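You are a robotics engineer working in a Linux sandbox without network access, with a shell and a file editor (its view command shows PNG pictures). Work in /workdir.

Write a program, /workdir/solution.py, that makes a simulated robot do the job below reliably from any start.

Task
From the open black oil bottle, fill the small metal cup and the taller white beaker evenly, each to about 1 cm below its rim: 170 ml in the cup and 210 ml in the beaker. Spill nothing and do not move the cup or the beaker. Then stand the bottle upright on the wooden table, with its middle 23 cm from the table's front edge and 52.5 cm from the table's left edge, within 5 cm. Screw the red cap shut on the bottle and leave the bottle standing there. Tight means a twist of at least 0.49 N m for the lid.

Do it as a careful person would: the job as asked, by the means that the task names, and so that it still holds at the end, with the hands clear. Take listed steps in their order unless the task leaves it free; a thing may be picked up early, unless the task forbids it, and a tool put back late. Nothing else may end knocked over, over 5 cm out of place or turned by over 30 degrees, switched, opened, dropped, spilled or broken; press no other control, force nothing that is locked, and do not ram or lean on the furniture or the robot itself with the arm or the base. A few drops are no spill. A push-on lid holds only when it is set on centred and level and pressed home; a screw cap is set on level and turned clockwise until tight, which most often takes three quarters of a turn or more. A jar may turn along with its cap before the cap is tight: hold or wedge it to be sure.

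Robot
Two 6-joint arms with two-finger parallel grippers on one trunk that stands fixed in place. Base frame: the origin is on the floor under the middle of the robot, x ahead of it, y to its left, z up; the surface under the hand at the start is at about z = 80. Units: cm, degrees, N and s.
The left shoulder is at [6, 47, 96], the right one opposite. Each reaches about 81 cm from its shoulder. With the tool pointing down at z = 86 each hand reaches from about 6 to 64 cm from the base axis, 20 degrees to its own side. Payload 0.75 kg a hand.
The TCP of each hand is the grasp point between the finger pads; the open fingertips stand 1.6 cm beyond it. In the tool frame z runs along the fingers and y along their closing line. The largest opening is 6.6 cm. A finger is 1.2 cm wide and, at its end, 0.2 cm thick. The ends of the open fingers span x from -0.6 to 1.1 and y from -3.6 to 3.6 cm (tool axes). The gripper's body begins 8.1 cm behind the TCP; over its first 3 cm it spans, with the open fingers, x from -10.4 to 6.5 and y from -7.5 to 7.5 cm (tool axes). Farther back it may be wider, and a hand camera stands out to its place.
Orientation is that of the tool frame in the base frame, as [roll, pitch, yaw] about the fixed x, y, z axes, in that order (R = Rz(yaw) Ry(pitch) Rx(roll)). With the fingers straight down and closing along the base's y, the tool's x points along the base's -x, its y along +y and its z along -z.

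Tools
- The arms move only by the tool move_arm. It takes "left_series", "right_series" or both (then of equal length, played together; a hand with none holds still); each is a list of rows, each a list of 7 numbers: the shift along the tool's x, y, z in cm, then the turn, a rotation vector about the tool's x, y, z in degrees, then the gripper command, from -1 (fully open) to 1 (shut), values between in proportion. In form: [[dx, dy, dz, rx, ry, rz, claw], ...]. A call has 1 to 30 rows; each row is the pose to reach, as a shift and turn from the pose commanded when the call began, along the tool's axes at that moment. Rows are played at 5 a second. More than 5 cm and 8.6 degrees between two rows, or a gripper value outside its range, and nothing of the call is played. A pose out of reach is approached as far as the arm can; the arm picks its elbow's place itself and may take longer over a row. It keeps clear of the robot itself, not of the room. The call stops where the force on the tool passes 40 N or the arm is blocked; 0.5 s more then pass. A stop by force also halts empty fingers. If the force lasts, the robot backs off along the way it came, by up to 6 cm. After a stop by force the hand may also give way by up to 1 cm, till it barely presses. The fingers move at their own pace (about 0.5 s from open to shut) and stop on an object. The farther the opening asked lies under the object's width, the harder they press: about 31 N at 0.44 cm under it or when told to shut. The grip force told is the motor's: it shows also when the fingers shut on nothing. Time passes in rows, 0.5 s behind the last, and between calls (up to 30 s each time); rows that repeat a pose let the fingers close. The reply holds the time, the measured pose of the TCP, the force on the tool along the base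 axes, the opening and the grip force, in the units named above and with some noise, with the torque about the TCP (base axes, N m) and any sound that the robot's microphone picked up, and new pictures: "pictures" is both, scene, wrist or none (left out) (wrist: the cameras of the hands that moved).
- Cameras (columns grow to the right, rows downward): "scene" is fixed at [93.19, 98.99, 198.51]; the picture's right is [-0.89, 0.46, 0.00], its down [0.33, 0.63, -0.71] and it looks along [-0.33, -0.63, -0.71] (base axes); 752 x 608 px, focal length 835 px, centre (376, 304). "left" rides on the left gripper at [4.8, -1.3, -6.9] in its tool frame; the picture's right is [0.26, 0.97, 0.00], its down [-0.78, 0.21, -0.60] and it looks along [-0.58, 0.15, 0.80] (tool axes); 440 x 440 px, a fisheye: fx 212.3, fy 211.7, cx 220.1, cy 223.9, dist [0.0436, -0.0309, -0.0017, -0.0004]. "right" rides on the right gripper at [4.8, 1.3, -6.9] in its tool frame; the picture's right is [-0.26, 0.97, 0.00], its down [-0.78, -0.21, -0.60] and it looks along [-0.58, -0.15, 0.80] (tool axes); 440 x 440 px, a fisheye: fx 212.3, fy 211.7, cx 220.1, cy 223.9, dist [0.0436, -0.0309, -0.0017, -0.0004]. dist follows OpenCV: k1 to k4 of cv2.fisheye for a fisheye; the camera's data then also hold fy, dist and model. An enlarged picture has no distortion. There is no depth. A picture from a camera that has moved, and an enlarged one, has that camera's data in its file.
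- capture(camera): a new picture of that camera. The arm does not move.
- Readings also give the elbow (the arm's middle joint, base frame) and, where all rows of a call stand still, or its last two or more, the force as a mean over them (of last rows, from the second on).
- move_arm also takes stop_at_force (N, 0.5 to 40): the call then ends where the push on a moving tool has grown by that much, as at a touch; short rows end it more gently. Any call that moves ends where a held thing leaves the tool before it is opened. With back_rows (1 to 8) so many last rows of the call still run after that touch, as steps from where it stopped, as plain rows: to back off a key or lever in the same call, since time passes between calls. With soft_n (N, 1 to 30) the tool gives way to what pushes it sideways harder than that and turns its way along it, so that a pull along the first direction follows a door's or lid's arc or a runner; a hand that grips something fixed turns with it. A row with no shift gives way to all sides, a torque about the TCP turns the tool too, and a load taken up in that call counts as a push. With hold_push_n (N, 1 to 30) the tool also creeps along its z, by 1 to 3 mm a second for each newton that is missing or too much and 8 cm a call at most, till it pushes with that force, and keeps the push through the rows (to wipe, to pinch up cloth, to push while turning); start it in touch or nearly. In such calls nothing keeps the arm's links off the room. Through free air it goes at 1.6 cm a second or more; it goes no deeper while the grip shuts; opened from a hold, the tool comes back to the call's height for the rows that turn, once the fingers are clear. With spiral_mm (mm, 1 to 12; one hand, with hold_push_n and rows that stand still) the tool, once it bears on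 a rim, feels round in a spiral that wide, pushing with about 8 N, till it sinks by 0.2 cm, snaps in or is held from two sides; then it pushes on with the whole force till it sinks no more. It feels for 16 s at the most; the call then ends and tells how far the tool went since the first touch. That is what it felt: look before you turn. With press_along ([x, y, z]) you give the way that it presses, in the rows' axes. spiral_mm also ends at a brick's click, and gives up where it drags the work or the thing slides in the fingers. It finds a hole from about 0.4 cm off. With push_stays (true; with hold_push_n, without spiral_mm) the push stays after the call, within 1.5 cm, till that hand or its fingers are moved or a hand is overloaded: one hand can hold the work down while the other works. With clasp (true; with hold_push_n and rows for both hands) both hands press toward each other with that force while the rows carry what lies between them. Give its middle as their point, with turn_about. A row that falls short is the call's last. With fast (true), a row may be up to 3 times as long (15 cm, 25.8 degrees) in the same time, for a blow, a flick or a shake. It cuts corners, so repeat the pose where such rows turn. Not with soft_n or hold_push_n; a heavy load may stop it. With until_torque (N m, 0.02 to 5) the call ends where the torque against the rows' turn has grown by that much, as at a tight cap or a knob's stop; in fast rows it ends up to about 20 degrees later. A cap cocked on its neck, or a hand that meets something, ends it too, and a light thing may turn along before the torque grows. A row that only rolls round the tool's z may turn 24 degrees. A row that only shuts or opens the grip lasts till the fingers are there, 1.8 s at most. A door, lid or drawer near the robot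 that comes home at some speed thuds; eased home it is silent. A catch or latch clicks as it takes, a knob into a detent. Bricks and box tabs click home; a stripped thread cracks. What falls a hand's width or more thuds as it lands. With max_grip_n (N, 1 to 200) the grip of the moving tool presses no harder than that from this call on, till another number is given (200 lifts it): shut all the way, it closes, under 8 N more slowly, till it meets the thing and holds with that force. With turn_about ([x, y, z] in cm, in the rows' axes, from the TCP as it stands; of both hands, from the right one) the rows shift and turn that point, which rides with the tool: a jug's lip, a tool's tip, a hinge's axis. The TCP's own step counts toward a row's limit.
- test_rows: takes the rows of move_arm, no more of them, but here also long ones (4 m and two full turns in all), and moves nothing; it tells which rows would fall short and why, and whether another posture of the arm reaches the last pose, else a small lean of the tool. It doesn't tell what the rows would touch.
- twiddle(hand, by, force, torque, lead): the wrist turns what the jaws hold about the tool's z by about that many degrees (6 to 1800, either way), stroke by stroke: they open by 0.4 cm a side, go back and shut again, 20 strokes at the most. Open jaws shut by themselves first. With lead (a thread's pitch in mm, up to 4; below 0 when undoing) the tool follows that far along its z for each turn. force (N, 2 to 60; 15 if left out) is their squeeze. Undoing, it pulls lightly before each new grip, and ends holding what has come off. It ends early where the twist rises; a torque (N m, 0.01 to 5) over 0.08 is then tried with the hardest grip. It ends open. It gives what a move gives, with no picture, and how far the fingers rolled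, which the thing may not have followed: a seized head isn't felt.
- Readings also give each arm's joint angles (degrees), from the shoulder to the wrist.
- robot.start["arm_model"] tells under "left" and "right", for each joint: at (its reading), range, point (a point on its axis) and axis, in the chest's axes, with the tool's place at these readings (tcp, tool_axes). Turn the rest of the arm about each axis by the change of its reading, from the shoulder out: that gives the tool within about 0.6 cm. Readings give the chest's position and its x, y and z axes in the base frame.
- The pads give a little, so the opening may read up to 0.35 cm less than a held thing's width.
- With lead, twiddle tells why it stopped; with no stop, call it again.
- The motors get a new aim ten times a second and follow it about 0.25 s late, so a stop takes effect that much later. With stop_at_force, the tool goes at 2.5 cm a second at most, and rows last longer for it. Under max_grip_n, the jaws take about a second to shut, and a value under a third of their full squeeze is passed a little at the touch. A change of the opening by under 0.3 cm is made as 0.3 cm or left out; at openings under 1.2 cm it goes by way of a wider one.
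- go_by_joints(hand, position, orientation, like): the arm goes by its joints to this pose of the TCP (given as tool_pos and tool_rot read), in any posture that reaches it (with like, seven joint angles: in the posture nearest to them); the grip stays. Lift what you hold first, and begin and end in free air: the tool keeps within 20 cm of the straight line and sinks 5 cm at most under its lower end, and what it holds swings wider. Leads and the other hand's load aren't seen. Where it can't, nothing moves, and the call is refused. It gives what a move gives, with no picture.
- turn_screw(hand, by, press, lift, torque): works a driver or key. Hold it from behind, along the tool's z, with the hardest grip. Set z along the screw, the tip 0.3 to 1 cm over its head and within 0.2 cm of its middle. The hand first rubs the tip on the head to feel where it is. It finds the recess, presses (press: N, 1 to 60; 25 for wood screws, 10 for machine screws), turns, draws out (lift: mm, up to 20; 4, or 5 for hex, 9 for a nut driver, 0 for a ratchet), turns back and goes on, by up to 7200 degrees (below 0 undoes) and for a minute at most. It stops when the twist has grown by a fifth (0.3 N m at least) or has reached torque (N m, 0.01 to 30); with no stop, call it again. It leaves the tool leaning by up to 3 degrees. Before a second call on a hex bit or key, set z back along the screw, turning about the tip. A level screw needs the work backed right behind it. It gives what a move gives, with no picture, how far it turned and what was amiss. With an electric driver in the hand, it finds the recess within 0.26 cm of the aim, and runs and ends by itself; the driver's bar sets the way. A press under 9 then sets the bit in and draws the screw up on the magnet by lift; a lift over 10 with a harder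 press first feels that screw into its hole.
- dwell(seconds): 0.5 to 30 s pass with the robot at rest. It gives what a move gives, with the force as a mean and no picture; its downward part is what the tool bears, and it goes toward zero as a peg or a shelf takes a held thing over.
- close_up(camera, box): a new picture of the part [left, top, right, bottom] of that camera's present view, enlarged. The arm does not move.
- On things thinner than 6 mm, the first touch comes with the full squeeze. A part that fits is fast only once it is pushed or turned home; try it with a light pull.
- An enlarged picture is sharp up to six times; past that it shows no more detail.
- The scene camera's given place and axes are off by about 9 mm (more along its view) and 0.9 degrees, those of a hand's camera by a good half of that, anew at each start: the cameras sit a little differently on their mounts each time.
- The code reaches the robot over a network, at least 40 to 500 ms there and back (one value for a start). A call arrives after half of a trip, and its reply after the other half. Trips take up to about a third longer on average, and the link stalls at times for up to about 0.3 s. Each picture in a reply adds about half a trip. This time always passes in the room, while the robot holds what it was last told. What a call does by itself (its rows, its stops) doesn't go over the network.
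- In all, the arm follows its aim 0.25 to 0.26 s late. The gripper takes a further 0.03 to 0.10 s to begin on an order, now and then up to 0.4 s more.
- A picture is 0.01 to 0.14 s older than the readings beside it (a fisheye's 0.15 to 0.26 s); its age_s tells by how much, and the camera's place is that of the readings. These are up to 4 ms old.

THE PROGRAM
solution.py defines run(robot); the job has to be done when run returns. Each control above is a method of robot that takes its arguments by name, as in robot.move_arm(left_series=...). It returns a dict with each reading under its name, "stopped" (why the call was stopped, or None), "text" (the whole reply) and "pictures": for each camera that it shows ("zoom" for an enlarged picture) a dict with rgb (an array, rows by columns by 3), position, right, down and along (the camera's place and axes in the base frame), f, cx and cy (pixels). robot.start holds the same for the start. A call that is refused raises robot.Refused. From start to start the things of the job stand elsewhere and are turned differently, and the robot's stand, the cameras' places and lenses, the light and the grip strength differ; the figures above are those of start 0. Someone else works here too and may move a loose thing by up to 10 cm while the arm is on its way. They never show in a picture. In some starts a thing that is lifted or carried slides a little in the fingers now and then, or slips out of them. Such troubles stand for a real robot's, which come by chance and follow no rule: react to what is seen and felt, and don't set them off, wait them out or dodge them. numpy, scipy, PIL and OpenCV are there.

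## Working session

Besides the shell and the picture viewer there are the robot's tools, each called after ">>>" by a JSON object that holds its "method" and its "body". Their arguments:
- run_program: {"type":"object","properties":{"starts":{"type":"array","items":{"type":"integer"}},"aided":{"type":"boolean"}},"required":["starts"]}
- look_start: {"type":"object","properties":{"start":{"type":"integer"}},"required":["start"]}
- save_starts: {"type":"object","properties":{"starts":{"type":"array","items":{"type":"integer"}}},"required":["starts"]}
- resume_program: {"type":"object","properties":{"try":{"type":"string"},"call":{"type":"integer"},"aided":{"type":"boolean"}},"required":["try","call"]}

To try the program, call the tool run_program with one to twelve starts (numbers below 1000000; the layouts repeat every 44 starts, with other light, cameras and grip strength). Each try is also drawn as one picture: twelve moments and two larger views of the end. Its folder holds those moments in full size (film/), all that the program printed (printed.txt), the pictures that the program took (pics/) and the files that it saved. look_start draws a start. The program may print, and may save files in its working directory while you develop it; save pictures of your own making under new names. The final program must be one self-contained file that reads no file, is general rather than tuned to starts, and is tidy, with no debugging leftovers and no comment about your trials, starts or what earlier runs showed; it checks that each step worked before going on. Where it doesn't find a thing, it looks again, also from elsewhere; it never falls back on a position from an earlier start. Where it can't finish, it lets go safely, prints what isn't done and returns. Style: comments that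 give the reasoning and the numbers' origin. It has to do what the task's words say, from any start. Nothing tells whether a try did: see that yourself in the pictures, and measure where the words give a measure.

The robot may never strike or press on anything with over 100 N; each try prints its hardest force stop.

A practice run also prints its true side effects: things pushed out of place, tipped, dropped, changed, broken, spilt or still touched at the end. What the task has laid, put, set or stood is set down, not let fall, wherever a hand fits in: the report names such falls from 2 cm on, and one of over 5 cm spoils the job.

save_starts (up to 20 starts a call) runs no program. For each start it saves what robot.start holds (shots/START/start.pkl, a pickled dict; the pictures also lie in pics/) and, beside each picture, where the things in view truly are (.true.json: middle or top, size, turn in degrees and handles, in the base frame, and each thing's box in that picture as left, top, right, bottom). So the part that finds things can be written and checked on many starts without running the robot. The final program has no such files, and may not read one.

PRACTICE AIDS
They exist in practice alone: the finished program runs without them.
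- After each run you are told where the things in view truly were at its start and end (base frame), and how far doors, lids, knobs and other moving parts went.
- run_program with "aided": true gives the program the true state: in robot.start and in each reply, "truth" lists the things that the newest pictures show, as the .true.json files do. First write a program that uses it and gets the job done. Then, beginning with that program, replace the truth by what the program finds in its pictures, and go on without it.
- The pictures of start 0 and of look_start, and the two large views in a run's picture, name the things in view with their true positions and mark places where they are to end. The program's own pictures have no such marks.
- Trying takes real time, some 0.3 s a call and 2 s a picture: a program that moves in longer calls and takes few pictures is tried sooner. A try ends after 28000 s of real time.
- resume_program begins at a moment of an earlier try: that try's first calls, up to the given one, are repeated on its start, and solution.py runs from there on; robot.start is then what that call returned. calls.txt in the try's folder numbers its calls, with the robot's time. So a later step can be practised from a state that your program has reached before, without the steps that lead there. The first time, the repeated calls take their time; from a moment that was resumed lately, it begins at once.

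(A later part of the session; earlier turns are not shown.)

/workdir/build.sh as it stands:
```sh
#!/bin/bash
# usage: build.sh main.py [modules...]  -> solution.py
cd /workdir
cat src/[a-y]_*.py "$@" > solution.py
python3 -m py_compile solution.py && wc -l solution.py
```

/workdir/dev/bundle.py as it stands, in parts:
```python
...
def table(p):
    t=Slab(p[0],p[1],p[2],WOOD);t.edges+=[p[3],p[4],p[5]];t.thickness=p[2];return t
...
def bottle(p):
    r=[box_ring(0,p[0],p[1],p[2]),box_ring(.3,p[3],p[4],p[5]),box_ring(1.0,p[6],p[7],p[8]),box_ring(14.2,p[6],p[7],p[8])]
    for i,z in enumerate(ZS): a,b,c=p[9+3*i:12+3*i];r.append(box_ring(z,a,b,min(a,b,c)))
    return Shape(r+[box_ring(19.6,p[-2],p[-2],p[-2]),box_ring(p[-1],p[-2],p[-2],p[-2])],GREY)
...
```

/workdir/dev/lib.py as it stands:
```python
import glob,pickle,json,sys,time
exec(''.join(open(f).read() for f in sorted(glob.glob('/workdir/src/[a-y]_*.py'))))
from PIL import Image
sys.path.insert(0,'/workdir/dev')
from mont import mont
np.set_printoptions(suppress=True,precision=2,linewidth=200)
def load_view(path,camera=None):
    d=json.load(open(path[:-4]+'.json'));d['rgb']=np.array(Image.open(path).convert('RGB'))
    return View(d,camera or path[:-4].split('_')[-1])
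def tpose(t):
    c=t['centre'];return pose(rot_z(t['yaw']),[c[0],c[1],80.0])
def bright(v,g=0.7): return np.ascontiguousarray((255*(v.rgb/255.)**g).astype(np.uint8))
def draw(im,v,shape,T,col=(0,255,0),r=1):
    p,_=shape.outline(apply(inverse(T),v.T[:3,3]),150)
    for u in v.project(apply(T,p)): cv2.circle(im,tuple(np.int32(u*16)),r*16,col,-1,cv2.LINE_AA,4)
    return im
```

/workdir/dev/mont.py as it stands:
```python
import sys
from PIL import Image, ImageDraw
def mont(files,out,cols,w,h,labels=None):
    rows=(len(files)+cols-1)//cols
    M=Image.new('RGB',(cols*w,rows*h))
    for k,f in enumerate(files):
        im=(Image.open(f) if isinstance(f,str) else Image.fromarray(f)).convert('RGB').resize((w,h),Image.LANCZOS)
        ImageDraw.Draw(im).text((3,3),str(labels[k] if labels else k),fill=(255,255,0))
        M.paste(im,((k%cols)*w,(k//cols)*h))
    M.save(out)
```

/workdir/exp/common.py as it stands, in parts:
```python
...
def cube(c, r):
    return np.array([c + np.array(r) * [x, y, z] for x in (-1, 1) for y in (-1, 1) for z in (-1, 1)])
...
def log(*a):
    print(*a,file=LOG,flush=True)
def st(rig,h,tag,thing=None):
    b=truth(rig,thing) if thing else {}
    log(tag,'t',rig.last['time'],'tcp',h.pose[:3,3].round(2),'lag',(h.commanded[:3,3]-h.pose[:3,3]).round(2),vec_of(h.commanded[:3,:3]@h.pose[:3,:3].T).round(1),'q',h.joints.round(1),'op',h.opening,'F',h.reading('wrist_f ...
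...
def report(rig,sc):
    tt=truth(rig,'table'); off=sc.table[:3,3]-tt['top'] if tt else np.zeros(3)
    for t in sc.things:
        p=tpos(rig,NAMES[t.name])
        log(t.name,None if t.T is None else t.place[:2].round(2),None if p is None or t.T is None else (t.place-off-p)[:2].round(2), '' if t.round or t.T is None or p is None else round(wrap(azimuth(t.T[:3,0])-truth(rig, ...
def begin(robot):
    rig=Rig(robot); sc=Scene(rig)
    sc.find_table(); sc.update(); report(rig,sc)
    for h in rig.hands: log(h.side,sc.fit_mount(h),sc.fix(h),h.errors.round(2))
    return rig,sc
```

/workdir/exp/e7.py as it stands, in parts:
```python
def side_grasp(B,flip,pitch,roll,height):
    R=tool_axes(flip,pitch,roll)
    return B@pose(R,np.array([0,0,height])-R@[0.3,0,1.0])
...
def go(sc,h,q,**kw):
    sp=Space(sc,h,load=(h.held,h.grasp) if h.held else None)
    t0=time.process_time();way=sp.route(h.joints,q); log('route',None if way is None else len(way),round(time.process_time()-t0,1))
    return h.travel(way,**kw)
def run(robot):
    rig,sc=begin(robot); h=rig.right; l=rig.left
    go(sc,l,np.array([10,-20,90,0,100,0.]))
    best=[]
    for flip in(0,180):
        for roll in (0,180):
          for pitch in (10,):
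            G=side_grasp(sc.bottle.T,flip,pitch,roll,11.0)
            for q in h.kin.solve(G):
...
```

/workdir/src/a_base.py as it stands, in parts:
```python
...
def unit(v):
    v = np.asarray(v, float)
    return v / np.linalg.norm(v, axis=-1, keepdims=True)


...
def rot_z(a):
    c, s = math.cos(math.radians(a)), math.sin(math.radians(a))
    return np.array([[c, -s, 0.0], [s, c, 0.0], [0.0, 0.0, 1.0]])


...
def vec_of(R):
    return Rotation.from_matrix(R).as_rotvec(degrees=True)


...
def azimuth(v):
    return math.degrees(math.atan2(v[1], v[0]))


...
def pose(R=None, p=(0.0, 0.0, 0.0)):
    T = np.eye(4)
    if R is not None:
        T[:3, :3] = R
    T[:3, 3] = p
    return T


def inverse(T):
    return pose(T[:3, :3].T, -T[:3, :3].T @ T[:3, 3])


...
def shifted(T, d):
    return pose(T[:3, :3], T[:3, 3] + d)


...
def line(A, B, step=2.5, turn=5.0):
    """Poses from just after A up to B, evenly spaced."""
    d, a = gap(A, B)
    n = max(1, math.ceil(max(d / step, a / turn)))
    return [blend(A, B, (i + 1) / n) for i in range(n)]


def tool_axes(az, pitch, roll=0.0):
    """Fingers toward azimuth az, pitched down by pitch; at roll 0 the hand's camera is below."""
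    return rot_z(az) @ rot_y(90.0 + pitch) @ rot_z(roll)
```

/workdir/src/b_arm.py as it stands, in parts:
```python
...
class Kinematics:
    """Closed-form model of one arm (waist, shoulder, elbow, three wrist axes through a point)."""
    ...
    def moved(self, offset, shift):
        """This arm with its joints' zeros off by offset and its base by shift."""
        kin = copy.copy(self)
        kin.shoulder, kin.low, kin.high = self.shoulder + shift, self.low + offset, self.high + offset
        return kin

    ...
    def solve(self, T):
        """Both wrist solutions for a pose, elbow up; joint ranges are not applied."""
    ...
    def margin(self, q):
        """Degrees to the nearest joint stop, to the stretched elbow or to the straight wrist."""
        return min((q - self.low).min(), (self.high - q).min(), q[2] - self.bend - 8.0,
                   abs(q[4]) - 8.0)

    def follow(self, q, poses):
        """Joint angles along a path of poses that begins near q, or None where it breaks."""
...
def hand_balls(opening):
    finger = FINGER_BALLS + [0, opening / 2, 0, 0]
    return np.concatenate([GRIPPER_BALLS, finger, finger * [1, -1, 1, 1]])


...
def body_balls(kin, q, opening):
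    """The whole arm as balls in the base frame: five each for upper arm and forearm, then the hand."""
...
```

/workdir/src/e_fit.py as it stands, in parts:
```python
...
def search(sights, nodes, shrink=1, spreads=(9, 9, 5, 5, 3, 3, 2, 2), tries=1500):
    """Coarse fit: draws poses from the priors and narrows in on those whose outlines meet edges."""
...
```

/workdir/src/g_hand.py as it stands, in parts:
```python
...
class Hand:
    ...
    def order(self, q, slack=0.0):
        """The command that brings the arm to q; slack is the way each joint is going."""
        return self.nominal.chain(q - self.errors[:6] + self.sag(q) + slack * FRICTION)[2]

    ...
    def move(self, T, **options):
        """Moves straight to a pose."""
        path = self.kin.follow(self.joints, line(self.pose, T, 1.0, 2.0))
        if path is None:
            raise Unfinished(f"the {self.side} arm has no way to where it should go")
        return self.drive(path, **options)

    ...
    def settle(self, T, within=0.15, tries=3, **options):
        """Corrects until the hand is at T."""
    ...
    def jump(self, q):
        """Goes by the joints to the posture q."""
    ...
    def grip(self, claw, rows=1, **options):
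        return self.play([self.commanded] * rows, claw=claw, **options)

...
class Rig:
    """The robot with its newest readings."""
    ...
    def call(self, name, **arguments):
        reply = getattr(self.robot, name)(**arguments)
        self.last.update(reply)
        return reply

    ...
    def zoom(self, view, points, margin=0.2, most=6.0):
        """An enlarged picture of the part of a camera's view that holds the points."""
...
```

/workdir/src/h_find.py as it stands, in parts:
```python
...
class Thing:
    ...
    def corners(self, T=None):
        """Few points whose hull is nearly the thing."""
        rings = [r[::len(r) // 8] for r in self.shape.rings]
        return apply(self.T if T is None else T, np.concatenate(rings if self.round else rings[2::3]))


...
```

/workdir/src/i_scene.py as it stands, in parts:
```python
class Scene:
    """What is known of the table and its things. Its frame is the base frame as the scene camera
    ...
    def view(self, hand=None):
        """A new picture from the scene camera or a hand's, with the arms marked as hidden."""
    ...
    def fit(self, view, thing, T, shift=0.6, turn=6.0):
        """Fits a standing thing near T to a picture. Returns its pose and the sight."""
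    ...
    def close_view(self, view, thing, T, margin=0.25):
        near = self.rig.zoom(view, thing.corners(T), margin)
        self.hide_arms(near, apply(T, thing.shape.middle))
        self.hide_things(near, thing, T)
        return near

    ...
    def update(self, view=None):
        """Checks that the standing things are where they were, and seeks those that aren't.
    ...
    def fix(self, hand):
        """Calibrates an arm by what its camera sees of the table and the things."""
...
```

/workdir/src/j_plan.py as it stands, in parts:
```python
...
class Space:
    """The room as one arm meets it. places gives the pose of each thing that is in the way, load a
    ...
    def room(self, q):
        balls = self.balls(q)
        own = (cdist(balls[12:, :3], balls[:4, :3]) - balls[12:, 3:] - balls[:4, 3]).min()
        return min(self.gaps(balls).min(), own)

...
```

View /workdir/m.png

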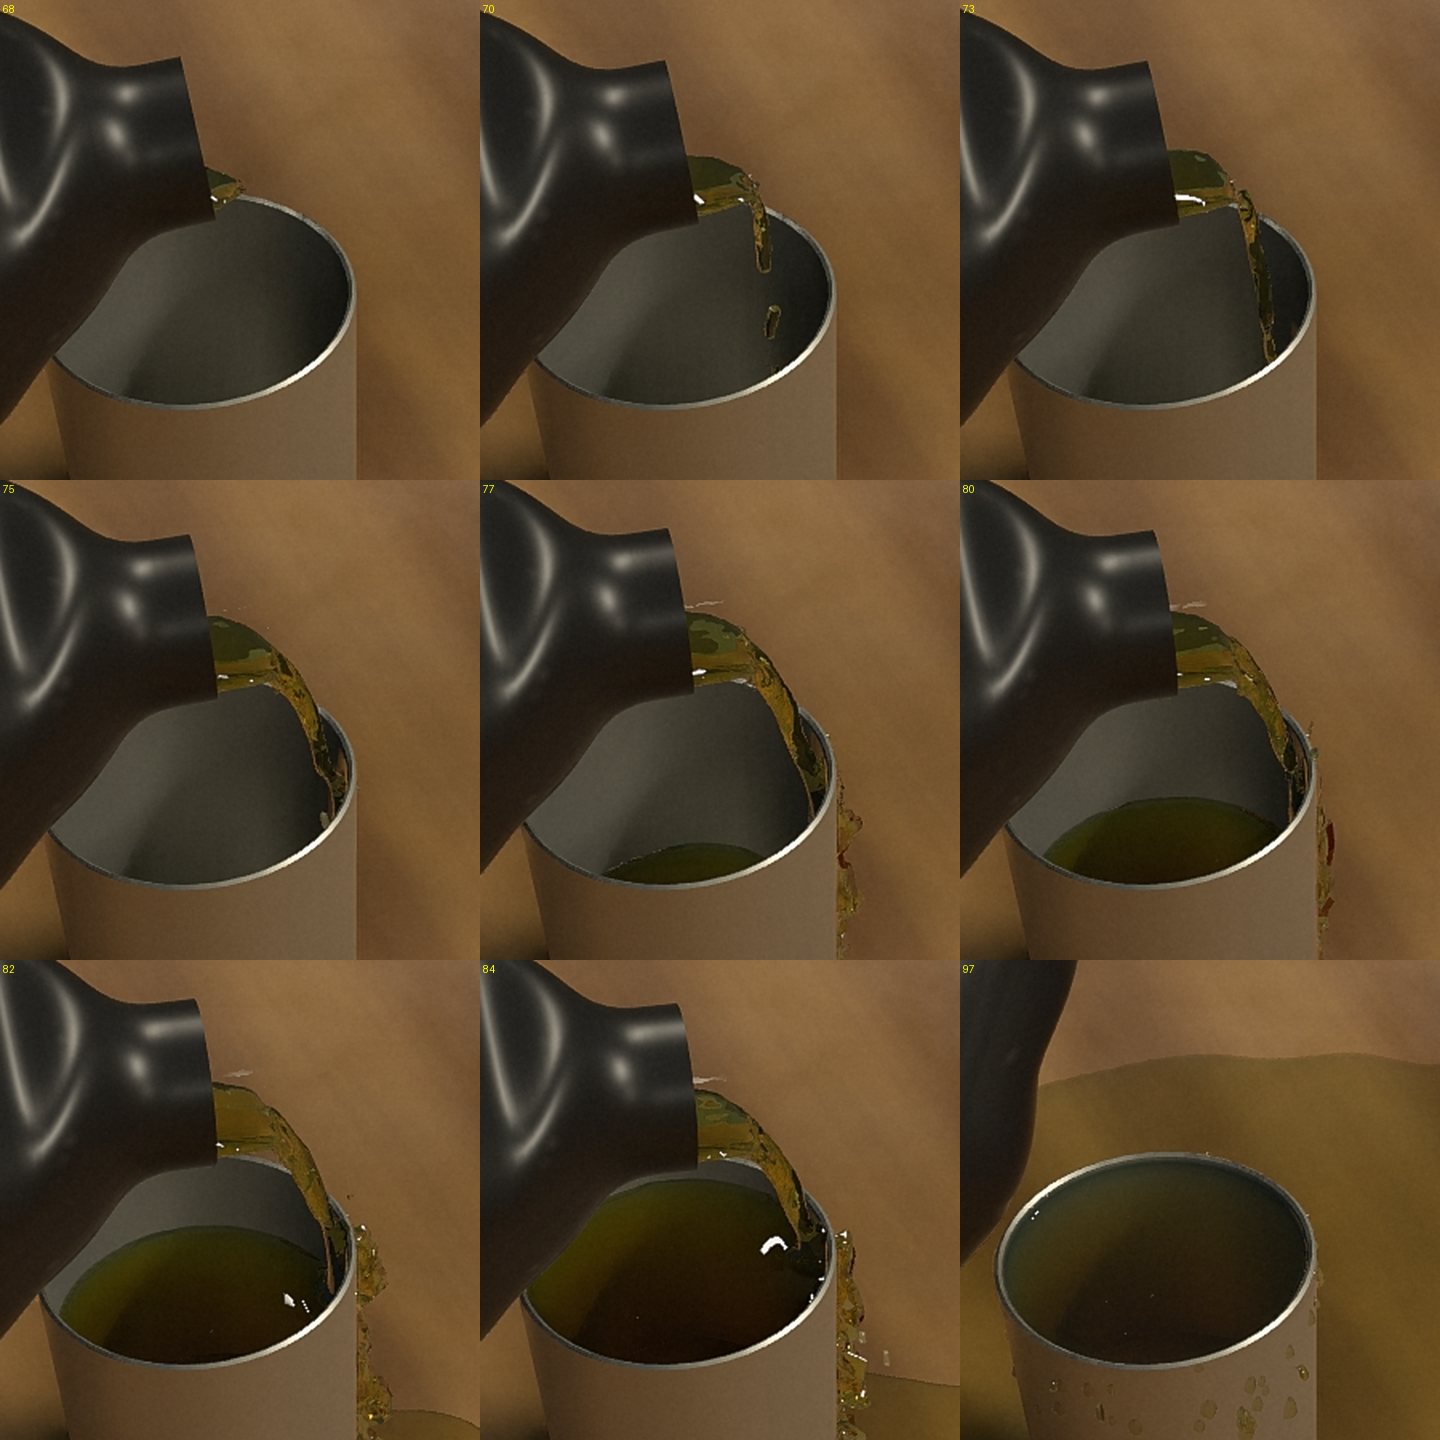

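```bash
cd /workdir; cat >> exp/common.py <<'EOF'
import base64,zlib
CALLS=[0]
_call=Rig.call
def _counted(self,name,**a):
    r=_call(self,name,**a); CALLS[0]+=1; return r
Rig.call=_counted
def save(sc,tag,**extra):
    rig=sc.rig; rig.call('dwell',seconds=0.5)
    light=lambda d:{k:v for k,v in d.items() if k!='pictures'}
    start=light(rig.robot.start); start['pictures']={s:{**rig.robot.start['pictures'][s],'rgb':np.zeros((8,8,3),np.uint8)} for s in('left','right')}
    d=dict(start=start,last=light(rig.last),call=CALLS[0],camera=sc.camera,table=sc.table,things=[t.T for t in sc.things],extra=extra,known=rig.__dict__.get('known',{}),
      hands=[{k:(v.name if k=='held' and v else v) for k,v in h.__dict__.items() if k not in('rig','kin','nominal')} for h in rig.hands])
    open(f'ck_{tag}_{CALLS[0]}.txt','w').write("CHECKPOINT="+repr(base64.b64encode(zlib.compress(pickle.dumps(d))))+"\n"); log('saved',tag,CALLS[0])
def restore(robot):
    d=pickle.loads(zlib.decompress(base64.b64decode(CHECKPOINT)))
    class Old: start=d['start']
    rig=Rig(Old); rig.last=d['last']; rig.known=d['known']; CALLS[0]=d['call']
    class Proxy:
        start=d['start']
        def __getattr__(s,n): return getattr(robot,n)
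    rig.robot=Proxy(); sc=Scene(rig); sc.camera,sc.table=d['camera'],d['table']
    for t,T in zip(sc.things,d['things']): t.T=T
    for h,s in zip(rig.hands,d['hands']):
        h.__dict__.update(s); h.kin=h.nominal.moved(h.errors[:6],h.errors[6:]); h.held=getattr(sc,s['held']) if s['held'] else None
    return rig,sc,d['extra']
EOF
python3 - <<'EOF'
s=open('/workdir/exp/e7.py').read()
a=s.index("def run(")
open('/workdir/exp/lib7.py','w').write(s[:a])
EOF
cat > exp/e8.py <<'EOF'
def best_q(h,T,sp,need=1.0):
    s=[q for q in h.kin.solve(T) if h.kin.margin(q)>5 and sp.room(q)>need]
    return min(s,key=lambda q:np.abs(q-h.joints).sum()) if s else None
def run(robot):
    rig,sc=begin(robot); h=rig.right; l=rig.left
    go(sc,l,np.array([10,-20,90,0,100,0.]))
    G=side_grasp(sc.bottle.T,0,10,0,11.0); rel=inverse(sc.bottle.T)@G
    q=[q for q in h.kin.solve(shifted(G,-11*unit(G[:3,2]*[1,1,0])+[0,0,2])) if q[4]<0][0]
    go(sc,h,q); sc.fix(h)
    v=sc.view(h); T,s=sc.fit(v,sc.bottle,sc.bottle.T,0.5,2.0); G=T@rel
    h.settle(shifted(G,-8.5*unit(G[:3,2]*[1,1,0]))); h.move(G,speed=5); h.grip(1,rows=4)
    h.held=sc.bottle; h.grasp=inverse(h.pose)@T; h.load=0.5
    h.move(shifted(h.pose,[0,0,2.5]),speed=4)
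    goal=pose(rot_z(50),sc.table[:3,3]+[-7,0,0])
    h.move(shifted(goal,[0,0,2])@inverse(h.grasp),speed=6); sc.view(); st(rig,h,'above','bottle')
    h.touching=True;h.load=0.1
    h.move(shifted(goal,[0,0,-0.2])@inverse(h.grasp),speed=2); v=sc.view(); st(rig,h,'down','bottle')
    sc.bottle.T=goal; sc.bottle.T,s=sc.fit(sc.close_view(v,sc.bottle,goal),sc.bottle,goal); log(s.match,s.shown); report(rig,sc)
    h.grasp=inverse(h.pose)@sc.bottle.T
    save(sc,'stood')
    pitch=55
    az=azimuth(sc.cap.place-l.kin.shoulder)+15
    R=tool_axes(az,pitch,0); G=pose(R,sc.cap.place+[0,0,1.25]-R@[0.35,0,1.1])
    sp=Space(sc,l); q=best_q(l,shifted(G,-7*R[:,2]+[0,0,1]),sp); log('cap q',q)
    go(sc,l,q); log(sc.fix(l),l.errors.round(2))
    v=sc.view(l); z=sc.close_view(v,sc.cap,sc.cap.T); T,s=sc.fit(z,sc.cap,sc.cap.T,0.4); log('cap',s.match,(T-sc.cap.T)[:3,3].round(2))
    G=pose(R,T[:3,3]+[0,0,1.25]-R@[0.35,0,1.1])
    l.move(G,speed=4); l.settle(G); sc.view(l); st(rig,l,'at cap','lid')
    l.grip(1,rows=4); v=sc.view(l); st(rig,l,'shut','lid')
    l.held=sc.cap; l.grasp=inverse(l.pose)@T
    l.move(shifted(l.pose,[0,0,6]),speed=6); v=sc.view(l); st(rig,l,'up','lid'); rig.zoom(v,sc.cap.corners(l.pose@l.grasp))
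    az=azimuth(sc.bottle.place-l.kin.shoulder)+45
    C=pose(rot_z(az)@rot_z(-azimuth(R[:,2])),sc.bottle.place+[0,0,25])
    sp=Space(sc,l,load=(l.held,l.grasp)); q=best_q(l,C@inverse(l.grasp),sp); log('over q',q)
    go(sc,l,q); log(sc.fix(l),l.errors.round(2)); l.settle(C@inverse(l.grasp))
    v=sc.view(l); rig.zoom(v,cube(sc.bottle.place+[0,0,23],[2.5,2.5,4]),0.0); st(rig,l,'over','lid'); st(rig,h,'hold','bottle')
    v=sc.view(); rig.zoom(v,cube(sc.bottle.place+[0,0,23],[2.5,2.5,4]),0.0)
    save(sc,'over')
EOF
./build.sh exp/common.py exp/lib7.py exp/e8.py
```

```text
1385 solution.py
```

>>> {"method": "run_program", "body": {"starts": [0], "aided": true}}

```text
start 0: the program ran to its end; ended at 93 s after 54 calls; force stops 0; side effects: oil bottle is still touched; picture: runs/013_start0/film.png
truly, at the start (base frame, cm): motor oil bottle middle [36.7, 0.8, 91.1], turned 4.0 degrees; oil cup middle [52.8, -16.8, 83.8], turned 176.0 degrees; coolant beaker middle [30.0, -23.2, 84.5], turned 167.0 degrees; long wooden table top [50.0, 2.5, 80.0], turned 90.0 degrees; lid middle [23.3, 13.0, 81.1], turned 90.0 degrees
truly, at the end (base frame, cm): motor oil bottle middle [43.0, 2.4, 91.2], turned 50.0 degrees; oil cup middle [52.8, -16.8, 83.8], turned 176.0 degrees; coolant beaker middle [30.0, -23.2, 84.5], turned 167.0 degrees; long wooden table top [50.0, 2.5, 80.0], turned 90.0 degrees; lid middle [23.3, 13.0, 81.1], turned 90.0 degrees
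```

```bash
cd /workdir; tail -n +7 runs/013_start0/log.txt | cut -c1-260; tail -2 runs/013_start0/calls.txt; ls runs/013_start0 runs/013_start0/pics | grep -v json | tr '\n' ' '; python3 - <<'EOF'
import glob,sys
sys.path.insert(0,'dev')
from mont import *
import numpy as np
f=sorted(glob.glob('runs/013_start0/pics/*.png'))[-12:]
mont([(255*(np.array(Image.open(x).convert('RGB'))/255.)**0.7).astype(np.uint8) for x in f],'m.png',4,380,380,[x[-14:] for x in f])
EOF
```

```text
route 21 0.0
route 39 0.1
above t 47.0 tcp [41.6   3.01 92.52] lag [ 1.04 -1.12  3.17] [ 4.2  0.3 -0.5] q [ 54.9  31.8 105.    8.2 -35.7  -6.2] op 5.74 F [-0.2, 1.3, -10.4] [42.8, 2.2, 92.3] 50.0 1 
down t 49.7 tcp [41.74  3.09 91.39] lag [ 0.94 -1.2   1.69] [ 3.2  1.4 -0.5] q [ 54.9  34.  104.7   7.8 -38.9  -5.8] op 5.74 F [-4.1, -3.0, -4.3] [42.9, 2.3, 91.2] 50.0 1 
0.5769230769230769 0.7323943661971831
bottle [42.85  3.27] [ 0.58 -0.41] 7.7
cup [ 52.47 -15.55] [ 0.29 -0.13] 
beaker [ 29.52 -22.09] [ 0.14 -0.27] 
cap [22.72 14.13] [ 0.05 -0.25] 
saved stood 30
cap q [ 74.9379939   -7.43899125 142.8682299  -49.98113215  18.61063615  69.55722445]
route 27 0.0
True [-0.6  -0.49  0.76  1.01  2.83 -3.07  0.31  0.78  0.07]
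cap 1.0 [-0.02  0.05  0.  ]
at cap t 71.7 tcp [22.43 14.77 84.41] lag [-0.54 -2.36 -2.22] [-1.6  3.  -0.8] q [ 70.4   5.2 139.9 -82.7  12.1 101.3] op 6.61 F [1.6, -1.0, -0.4] [23.3, 13.0, 81.1] 90.0 0 
shut t 73.7 tcp [22.49 14.57 84.55] lag [-0.6  -2.16 -2.37] [-1.   3.6 -0.4] q [ 70.5   5.2 140.  -86.7  12.1 104.9] op 0.0 F [0.6, -4.4, 0.0] [23.3, 13.0, 81.1] 90.0 0 
up t 77.2 tcp [22.73 14.6  93.2 ] lag [ 0.09 -2.73 -1.77] [-2.7  1.4 -0.2] q [ 70.5  -9.2 135.3 -36.5  21.9  53.8] op 0.0 F [2.6, -5.7, 1.4] [23.3, 13.0, 81.1] 90.0 0 
over q [ 60.48728985  30.92050461  45.57575618 -28.99818372  82.07693998  54.67620671]
route 28 0.0
True [-0.45 -0.15  0.34  1.11  2.9  -2.83  0.37  1.05  0.06]
over t 91.4 tcp [ 42.26   3.99 111.2 ] lag [ 1.15 -2.41 -0.86] [-3.5 -2.7  1.3] q [ 60.7  29.9  44.5 -29.4  83.   54.8] op 0.0 F [9.5, -17.9, 9.6] [23.3, 13.0, 81.1] 90.0 0 
hold t 91.4 tcp [41.82  3.12 91.42] lag [ 0.86 -1.22  1.66] [ 3.   1.1 -0.5] q [ 54.8  34.  104.6   7.7 -38.7  -5.4] op 5.74 F [-1.2, 0.5, -2.0] [43.0, 2.4, 91.2] 50.0 1 
saved over 54
53 92.1 s close_up
54 93.3 s dwell
runs/013_start0: calls.txt ck_over_54.txt ck_stood_30.txt film film.png log.txt pics printed.txt solution.py  runs/013_start0/pics: 000_left.png 000_right.png 000_scene.png 001_scene.png 002_scene.png 003_zoom.png 004_zoom.png 005_zoom.png 006_zoom.png 007_zoom.png 008_right.png 009_right.png 010_left.png 011_left.png 021_right.png 022_right.png 033_scene.png 035_scene.png 036_zoom.png 040_left.png 041_left.png 042_zoom.png 049_left.png 051_left.png 054_left.png 055_zoom.png 058_left.png 063_left.png 064_zoom.png 065_scene.png 066_zoom.png 
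```

View /workdir/m.png

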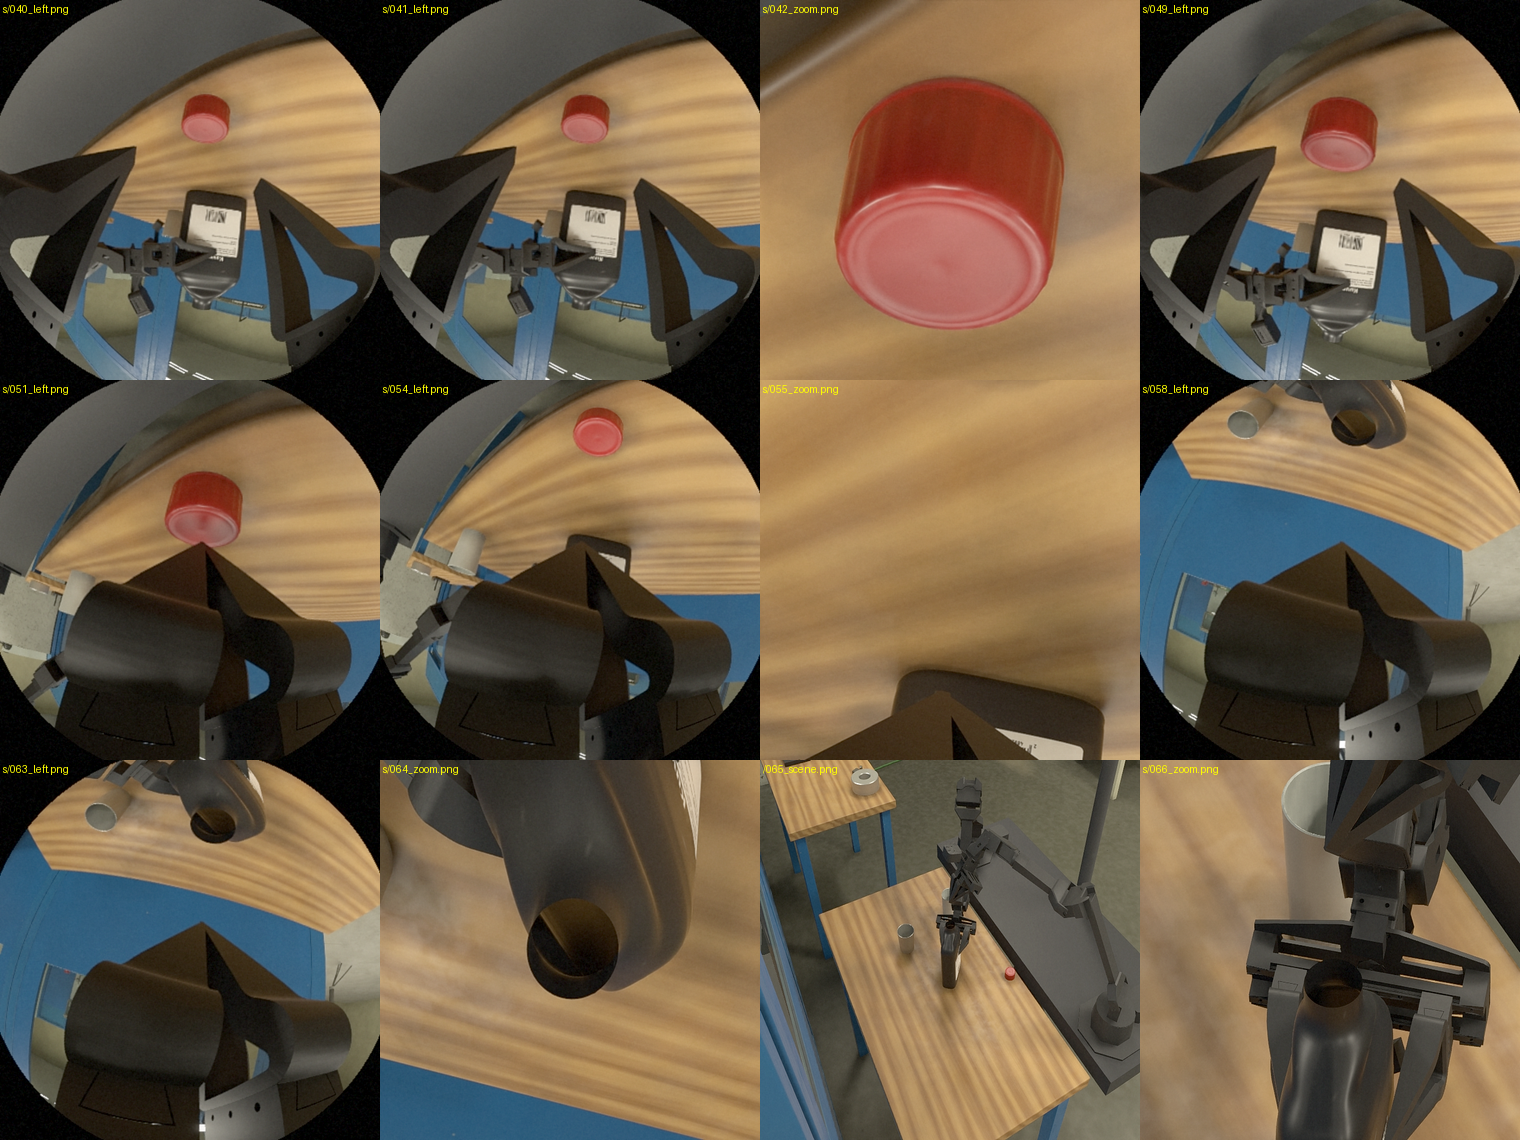

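```bash
cd /workdir; cat > exp/e9.py <<'EOF'
def best_q(h,T,sp,need=1.0):
    s=[q for q in h.kin.solve(T) if h.kin.margin(q)>5 and sp.room(q)>need]
    return min(s,key=lambda q:np.abs(q-h.joints).sum()) if s else None
_c2=Rig.call
def _v(self,name,**a):
    r=_c2(self,name,**a)
    if name in('move_arm','go_by_joints'): log('   >',name,[l for l in r['text'].split('\n') if not l.startswith(('left_','right_','time','chest'))])
    return r
Rig.call=_v
def run(robot):
    rig,sc,_=restore(robot); h=rig.right; l=rig.left
    st(rig,l,'now'); log(l.bias.round(2))
    q=np.array([10,-20,90,0,100,0.]); l.bias*=0
    l.jump(q); st(rig,l,'jumped')
    pitch=55
    az=azimuth(sc.cap.place-l.kin.shoulder)+15
    R=tool_axes(az,pitch,0); G=pose(R,sc.cap.place+[0,0,1.25]-R@[0.35,0,1.1])
    sp=Space(sc,l); q=best_q(l,shifted(G,-7*R[:,2]+[0,0,1]),sp); log('cap q',q)
    go(sc,l,q); st(rig,l,'pre'); log(l.bias.round(2)); log(sc.fix(l),l.errors.round(2))
    D=inverse(l.commanded)@l.order(l.kin.follow(l.joints,line(l.pose,G))[-1])
    log(robot.test_rows(left_series=[[*map(float,D[:3,3]),*map(float,vec_of(D[:3,:3])),-1.0]])['text'])
    l.move(G,speed=4); st(rig,l,'at cap','lid'); log(G[:3,3],l.bias.round(2))
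EOF
./build.sh exp/common.py exp/lib7.py runs/013_start0/ck_stood_30.txt exp/e9.py
```

```text
1370 solution.py
```

>>> {"method": "resume_program", "body": {"try": "runs/013_start0", "call": 30, "aided": true}}

```text
start 0: the program ran to its end; ended at 63 s after 5 calls; force stops 0; side effects: oil bottle is still touched; picture: runs/014_start0/film.png
truly, at the start (base frame, cm): motor oil bottle middle [36.7, 0.8, 91.1], turned 4.0 degrees; oil cup middle [52.8, -16.8, 83.8], turned 176.0 degrees; coolant beaker middle [30.0, -23.2, 84.5], turned 167.0 degrees; long wooden table top [50.0, 2.5, 80.0], turned 90.0 degrees; lid middle [23.3, 13.0, 81.1], turned 90.0 degrees
truly, at the end (base frame, cm): motor oil bottle middle [43.0, 2.4, 91.2], turned 50.0 degrees; oil cup middle [52.8, -16.8, 83.8], turned 176.0 degrees; coolant beaker middle [30.0, -23.2, 84.5], turned 167.0 degrees; long wooden table top [50.0, 2.5, 80.0], turned 90.0 degrees; lid middle [23.3, 13.0, 81.1], turned 90.0 degrees
```

```bash
cd /workdir; d=$(ls -d runs/* | tail -1); echo $d; cut -c1-500 $d/log.txt
```

```text
runs/014_start0
now t 51.4 tcp [ 32.82  44.22 117.51] lag [ 0.65 -1.71  0.16] [ 1.2 -3.   2.7] q [  8.  -21.   90.1   1.6  99.9  -1.5] op 6.61 F [-0.3, -1.2, -1.8] 
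[ 1.04  0.42 -0.01  0.    0.12  0.75]
   > go_by_joints []
jumped t 52.2 tcp [ 32.82  43.89 117.45] lag [ 0.64 -1.37  0.23] [ 0.2 -3.   2.7] q [  9.7 -20.8  90.1   0.2  99.9  -0.2] op 6.61 F [-3.7, 1.9, -1.2] 
cap q [ 74.9379939   -7.43899125 142.8682299  -49.98113215  18.61063615  69.55722445]
route 27 0.0
   > move_arm ["left joints allow a turn about the tool's z of: [250.0, -100.0]"]
pre t 59.0 tcp [19.75 17.6  88.72] lag [-0.62 -2.97  1.08] [-4.4  0.4 -0.3] q [ 75.   -7.  143.  -49.2  18.6  69.1] op 6.61 F [1.3, -1.5, -6.1] 
[-0.04 -0.21 -0.07 -0.37  0.02  0.21]
True [-0.56 -0.42  0.71  1.05  2.84 -3.    0.34  0.83  0.11]
left hand would fall short: row 1 (row 1: the arm would meet the robot's body; short by 2.1 cm and 1.0 degrees; no clear posture reaches the last pose from here)
   > move_arm ["left hand out of reach, approached as far as the arm can: row 9 (row 9: the arm would meet the robot's body; short by 0.4 cm and 0.0 degrees)", "left joints allow a turn about the tool's z of: [0.0, -60.0]"]
at cap t 62.5 tcp [21.51 15.4  84.91] lag [-0.27 -3.13 -1.98] [-2.8  2.9 -0.1] q [ 71.8   3.1 141.5 -79.   12.7  96.6] op 6.61 F [-4.6, 8.7, 2.5] [23.3, 13.0, 81.1] 90.0 0 
[22.49691892 14.38914266 82.351819  ] [-0.74  1.5  -0.97 -1.5  -0.32  1.5 ]
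```

```bash
cd /workdir; cat > exp/e10.py <<'EOF'
def rows_of(h,poses):
    return [[*map(float,D[:3,3]),*map(float,vec_of(D[:3,:3])),float(h.claw)] for D in [inverse(h.commanded)@T for T in poses]]
def run(robot):
    rig,sc,_=restore(robot); h=rig.right; l=rig.left
    rng=np.random.default_rng(0); out=[]
    q=np.array([60,-10,100,0,70,60.]); l.bias*=0
    l.jump(q)
    for k in range(260):
        if k<130:
            R=tool_axes(rng.uniform(-110,10),rng.choice([rng.uniform(0,90),rng.uniform(60,90)]),rng.choice([0,180,rng.uniform(-180,180)]))
            p=np.array([rng.uniform(12,26),rng.uniform(-5,25),76.])
            poses=[pose(R,p+[0,0,32]),pose(R,p)]
        else:
            R=tool_axes(rng.uniform(-130,30),rng.uniform(20,90),rng.choice([0,180,rng.uniform(-180,180)]))
            p=h.pose[:3,3]-h.pose[:3,2]*rng.uniform(0,14)+[*rng.normal(0,4,2),0]
            poses=[pose(R,p+[0,0,32]),pose(R,p)]
        if not l.kin.solve(poses[0]): continue
        try: r=robot.test_rows(left_series=rows_of(l,poses))
        except robot.Refused as e: continue
        out.append((k,poses,r['text']))
    pickle.dump((out,h.read_joints,h.commanded,h.opening),open('probe.pkl','wb'))
EOF
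./build.sh exp/common.py exp/lib7.py runs/013_start0/ck_stood_30.txt exp/e10.py
```

```text
1369 solution.py
```

>>> {"method": "resume_program", "body": {"try": "runs/013_start0", "call": 30}}

```text
start 0: the program ran to its end; ended at 73 s after 148 calls; force stops 0; side effects: oil bottle is still touched; picture: runs/015_start0/film.png
truly, at the start (base frame, cm): motor oil bottle middle [36.7, 0.8, 91.1], turned 4.0 degrees; oil cup middle [52.8, -16.8, 83.8], turned 176.0 degrees; coolant beaker middle [30.0, -23.2, 84.5], turned 167.0 degrees; long wooden table top [50.0, 2.5, 80.0], turned 90.0 degrees; lid middle [23.3, 13.0, 81.1], turned 90.0 degrees
truly, at the end (base frame, cm): motor oil bottle middle [43.0, 2.4, 91.2], turned 50.0 degrees; oil cup middle [52.8, -16.8, 83.8], turned 176.0 degrees; coolant beaker middle [30.0, -23.2, 84.5], turned 167.0 degrees; long wooden table top [50.0, 2.5, 80.0], turned 90.0 degrees; lid middle [23.3, 13.0, 81.1], turned 90.0 degrees
```

```bash
cd /workdir; d=$(ls -d runs/* | tail -1); echo $d; python3 - <<EOF
import pickle,re,collections
out,*_=pickle.load(open('$d/probe.pkl','rb'))
print(len(out))
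c=collections.Counter(re.sub(r'-?\d+\.\d+','#',t) for k,p,t in out)
for t,n in c.most_common(12): print(n,t[:420])
EOF
```

```text
runs/015_start0
147
62 left hand would fall short: row 2 (row 2: the arm would meet the robot's body; short by # cm and # degrees; no clear posture reaches the last pose from here)
27 left hand would fall short: row 1, 2 (row 1: joint 6 at its end (1 is at the shoulder); short by # cm and # degrees; no clear posture reaches the last pose from here)
21 left hand would fall short: row 2 (row 2: the arm would meet the robot's body; short by # cm and # degrees; no clear posture reaches the last pose from here; it does with the tool turned by [#, #, #] degrees about the base axes)
16 every row is in reach
7 left hand would fall short: row 1, 2 (row 1: joint 6 at its end (1 is at the shoulder); short by # cm and # degrees; no clear posture reaches the last pose from here; it does with the tool turned by [#, #, #] degrees about the base axes)
4 left hand would fall short: row 2 (row 2: joint 6 at its end (1 is at the shoulder); short by # cm and # degrees; no clear posture reaches the last pose from here)
3 left hand would fall short: row 1, 2 (row 1: joint 6 at its end (1 is at the shoulder); short by # cm and # degrees; another posture of the arm reaches the last pose)
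2 left hand would fall short: row 2 (row 2: joint 6 at its end (1 is at the shoulder); short by # cm and # degrees; another posture of the arm reaches the last pose)
1 left hand would fall short: row 2 (row 2: the arm can't take that pose from this posture; short by # cm and # degrees; no clear posture reaches the last pose from here)
1 left hand would fall short: row 2 (row 2: the arm can't take that pose from this posture; short by # cm and # degrees; no clear posture reaches the last pose from here; it does with the tool turned by [#, #, #] degrees about the base axes)
1 left hand would fall short: row 2 (row 2: the arm can't take that pose from this posture; short by # cm and # degrees; another posture of the arm reaches the last pose)
1 left hand would fall short: row 2 (row 2: the arm would meet the other arm; short by # cm and # degrees; no clear posture reaches the last pose from here)
```

```bash
cd /workdir; cat > dev/probe.py <<'EOF'
exec(open('/workdir/dev/lib.py').read())
import re
out,qr,Tr,op=pickle.load(open(sys.argv[1],'rb'))
s0=pickle.load(open('/workdir/shots/0/start.pkl','rb'));kin=Kinematics(s0,'left');kr=Kinematics(s0,'right')
other=body_balls(kr,kr.follow(qr,[Tr])[0],op)
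res=[]
for k,p,t in out:
    m=re.search(r"short: row 2 \(row 2: the arm would meet the (robot's body|other arm); short by ([\d.]+) cm and ([\d.]+)",t)
    if m and float(m[3])<0.6: T=shifted(p[1],[0,0,float(m[2])]);kind=m[1][0]
    elif 'every' in t: T=p[1];kind='free'
    else: continue
    s=kin.solve(T)
    if not s: continue
    b=body_balls(kin,s[0],6.6)[2:]
    d=np.hypot(np.maximum(b[:,0]-17.7,0),np.maximum(b[:,2]-83.5,0))-b[:,3]
    o=(cdist(b[:,:3],other[:,:3])-other[:,3]-b[:,3:])
    i,j=np.unravel_index(o.argmin(),o.shape)
    if kind=='r': res.append((d.argmin()-8,d.min(),b[d.argmin()][[0,2]]))
    elif k>=130: print(kind,k,round(o.min(),1),i-8,j-10)
for i in sorted(set(r[0] for r in res)): print(i,hand_balls(6.6)[i] if i>=0 else '',np.array(sorted(r[1] for r in res if r[0]==i)).round(1))
EOF
python3 dev/probe.py runs/015_start0/probe.pkl
```

```text
free 137 -2.1 27 23
free 147 -3.1 28 12
free 149 -1.1 18 12
free 192 0.2 19 23
free 193 -1.3 20 20
free 212 0.3 18 18
free 215 0.3 22 22
o 223 -1.1 20 17
free 232 1.7 25 20
free 241 -0.7 27 23
o 243 -0.2 18 24
free 245 -0.1 18 20
free 247 -0.2 18 12
free 253 -0.8 18 1
7 [-1.5  5.6 -9.6  2.2] [-0.1]
13 [ 4.6  0.  -8.8  2.4] [-1.  -0.8 -0.6 -0.5 -0.4 -0.4 -0.4 -0.4 -0.3 -0.3 -0.2 -0.2 -0.2 -0.2  0.4]
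16 [ -7.8   0.  -10.5   3.2] [-1.2 -0.6]
18 [0.3 3.5 1.1 0.6] [-0.   0.   0.   0.   0.   0.   0.1  0.1  0.1  0.2  0.2  0.3  0.3  0.3  0.3  0.3  0.3  0.3  0.4  0.4  0.5  0.5  0.6  0.6]
19 [ 0.3   3.75 -0.3   0.8 ] [-0.   0.3  0.4]
25 [ 0.3 -3.5  1.1  0.6] [-0.  -0.  -0.   0.1  0.1  0.1  0.1  0.2  0.2  0.2  0.2  0.2  0.3  0.4  0.4  0.4  0.4  0.4  0.4  0.4  0.5  0.5  0.5]
26 [ 0.3  -3.75 -0.3   0.8 ] [0.]
27 [ 0.2 -4.2 -2.   1.2] [0.4 0.5 0.6]
28 [ 0.9 -4.9 -4.3  1.6] [-0.2  0.   0.1  0.2  0.2  0.3  0.4]
29 [-0.9 -4.8 -4.5  1.5] [-0.1]
30 [ 1.  -5.1 -6.5  1.9] [-0.5 -0.2]
31 [-1.  -5.1 -6.5  1.9] [0.]
```

```bash
cd /workdir; python3 - <<'EOF'
s=open('exp/e8.py').read()
a=s.index("def run(")
b=s.index("    pitch=55")
s=s[:a]+'''def run(robot):
    rig,sc,_=restore(robot); h=rig.right; l=rig.left
    l.bias*=0; l.jump(np.array([10,-20,90,0,100,0.]))
'''+s[b:].replace("az=azimuth(sc.cap.place-l.kin.shoulder)+15","az=-100").replace("rig.zoom(v,sc.cap.corners(l.pose@l.grasp))","rig.zoom(v,sc.cap.corners(l.pose@l.grasp),0.1)")
open('exp/e8b.py','w').write(s)
EOF
./build.sh exp/common.py exp/lib7.py runs/013_start0/ck_stood_30.txt exp/e8b.py
cat > dev/last.py <<'EOF'
import glob,sys
sys.path.insert(0,'/workdir/dev')
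from mont import *
import numpy as np
# last.py n cols size [rundir]
d=sys.argv[4] if len(sys.argv)>4 else sorted(glob.glob('/workdir/runs/*'))[-1]
f=sorted(glob.glob(d+'/pics/*.png'))[-int(sys.argv[1]):]
def sq(a):
    h,w=a.shape[:2]
    return np.pad(a,(((w-h)//2,(w-h)//2),(0,0),(0,0))) if w>h else a
mont([sq((255*(np.array(Image.open(x).convert('RGB'))/255.)**0.7).astype(np.uint8)) for x in f],'/workdir/m.png',int(sys.argv[2]),int(sys.argv[3]),int(sys.argv[3]),[x.split('/')[-1][:-4] for x in f]);print(d)
EOF
```

```text
1372 solution.py
```

>>> {"method": "resume_program", "body": {"try": "runs/013_start0", "call": 30, "aided": true}}

```text
start 0: the program crashed; ended at 78 s after 16 calls; force stops 0; side effects: oil bottle is still touched; oil bottle/cap is still touched; picture: runs/016_start0/film.png
truly, at the start (base frame, cm): motor oil bottle middle [36.7, 0.8, 91.1], turned 4.0 degrees; oil cup middle [52.8, -16.8, 83.8], turned 176.0 degrees; coolant beaker middle [30.0, -23.2, 84.5], turned 167.0 degrees; long wooden table top [50.0, 2.5, 80.0], turned 90.0 degrees; lid middle [23.3, 13.0, 81.1], turned 90.0 degrees
truly, at the end (base frame, cm): motor oil bottle middle [43.0, 2.4, 91.2], turned 50.0 degrees; oil cup middle [52.8, -16.8, 83.8], turned 176.0 degrees; coolant beaker middle [30.0, -23.2, 84.5], turned 167.0 degrees; long wooden table top [50.0, 2.5, 80.0], turned 90.0 degrees; lid middle [28.9, -6.7, 115.7], turned 112.0 degrees
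Traceback (most recent call last):
  File "solution.py", line 1369, in run
    go(sc,l,q); log(sc.fix(l),l.errors.round(2)); l.settle(C@inverse(l.grasp))
    ~~^^^^^^^^
  File "solution.py", line 1347, in go
    return h.travel(way,**kw)
           ~~~~~~~~^^^^^^^^^^
  File "solution.py", line 809, in travel
    stopped = self.jump(path[n - 1])
  File "solution.py", line 832, in jump
    reply = self.rig.call("go_by_joints", hand=self.side, position=T[:3, 3].tolist(),
  File "solution.py", line 1304, in _counted
    r=_call(self,name,**a); CALLS[0]+=1; return r
  File "solution.py", line 857, in call
    reply = getattr(self.robot, name)(**arguments)
Refused: it found no way there; nothing moved
```

```bash
cd /workdir; d=$(ls -d runs/* | tail -1); cut -c1-260 $d/log.txt; tail -1 $d/calls.txt; python3 dev/last.py 8 4 380
```

```text
cap q [ 44.69553488  -1.34492578 135.73143798  52.87215785  36.26267286 -96.60128275]
route 14 0.0
True [ 0.78 -0.48  0.55  0.74  3.04 -1.81  1.14  1.31  0.02]
cap 0.9939024390243902 [-0.05  0.1   0.  ]
at cap t 66.8 tcp [22.72 14.61 82.36] lag [ 0.67 -1.37  0.37] [ 0.2 -2.5  3.3] q [  51.9   12.5  134.8   74.3   26.3 -115. ] op 6.61 F [-0.7, 2.0, -0.5] [23.3, 13.0, 81.1] 90.0 0 
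shut t 68.7 tcp [22.72 14.56 82.37] lag [ 0.68 -1.31  0.37] [ 0.1 -2.3  3.2] q [  52.1   12.5  134.8   74.2   26.  -114.7] op 3.84 F [4.7, -2.7, 0.7] [23.3, 12.9, 81.1] 90.0 0 
up t 71.7 tcp [22.72 14.49 88.47] lag [ 0.69 -1.55  0.57] [-0.9 -2.5  3.5] q [ 52.2   2.  132.2  53.2  31.7 -90.6] op 3.84 F [-0.1, 2.0, -1.3] [23.3, 12.9, 87.3] 90.0 0 
over q [  61.21140245   30.47688554   50.08016125  151.54342849  -79.12615497 -124.89314617]
route 33 0.0
45 77.8 s move_arm
/workdir/runs/016_start0
```

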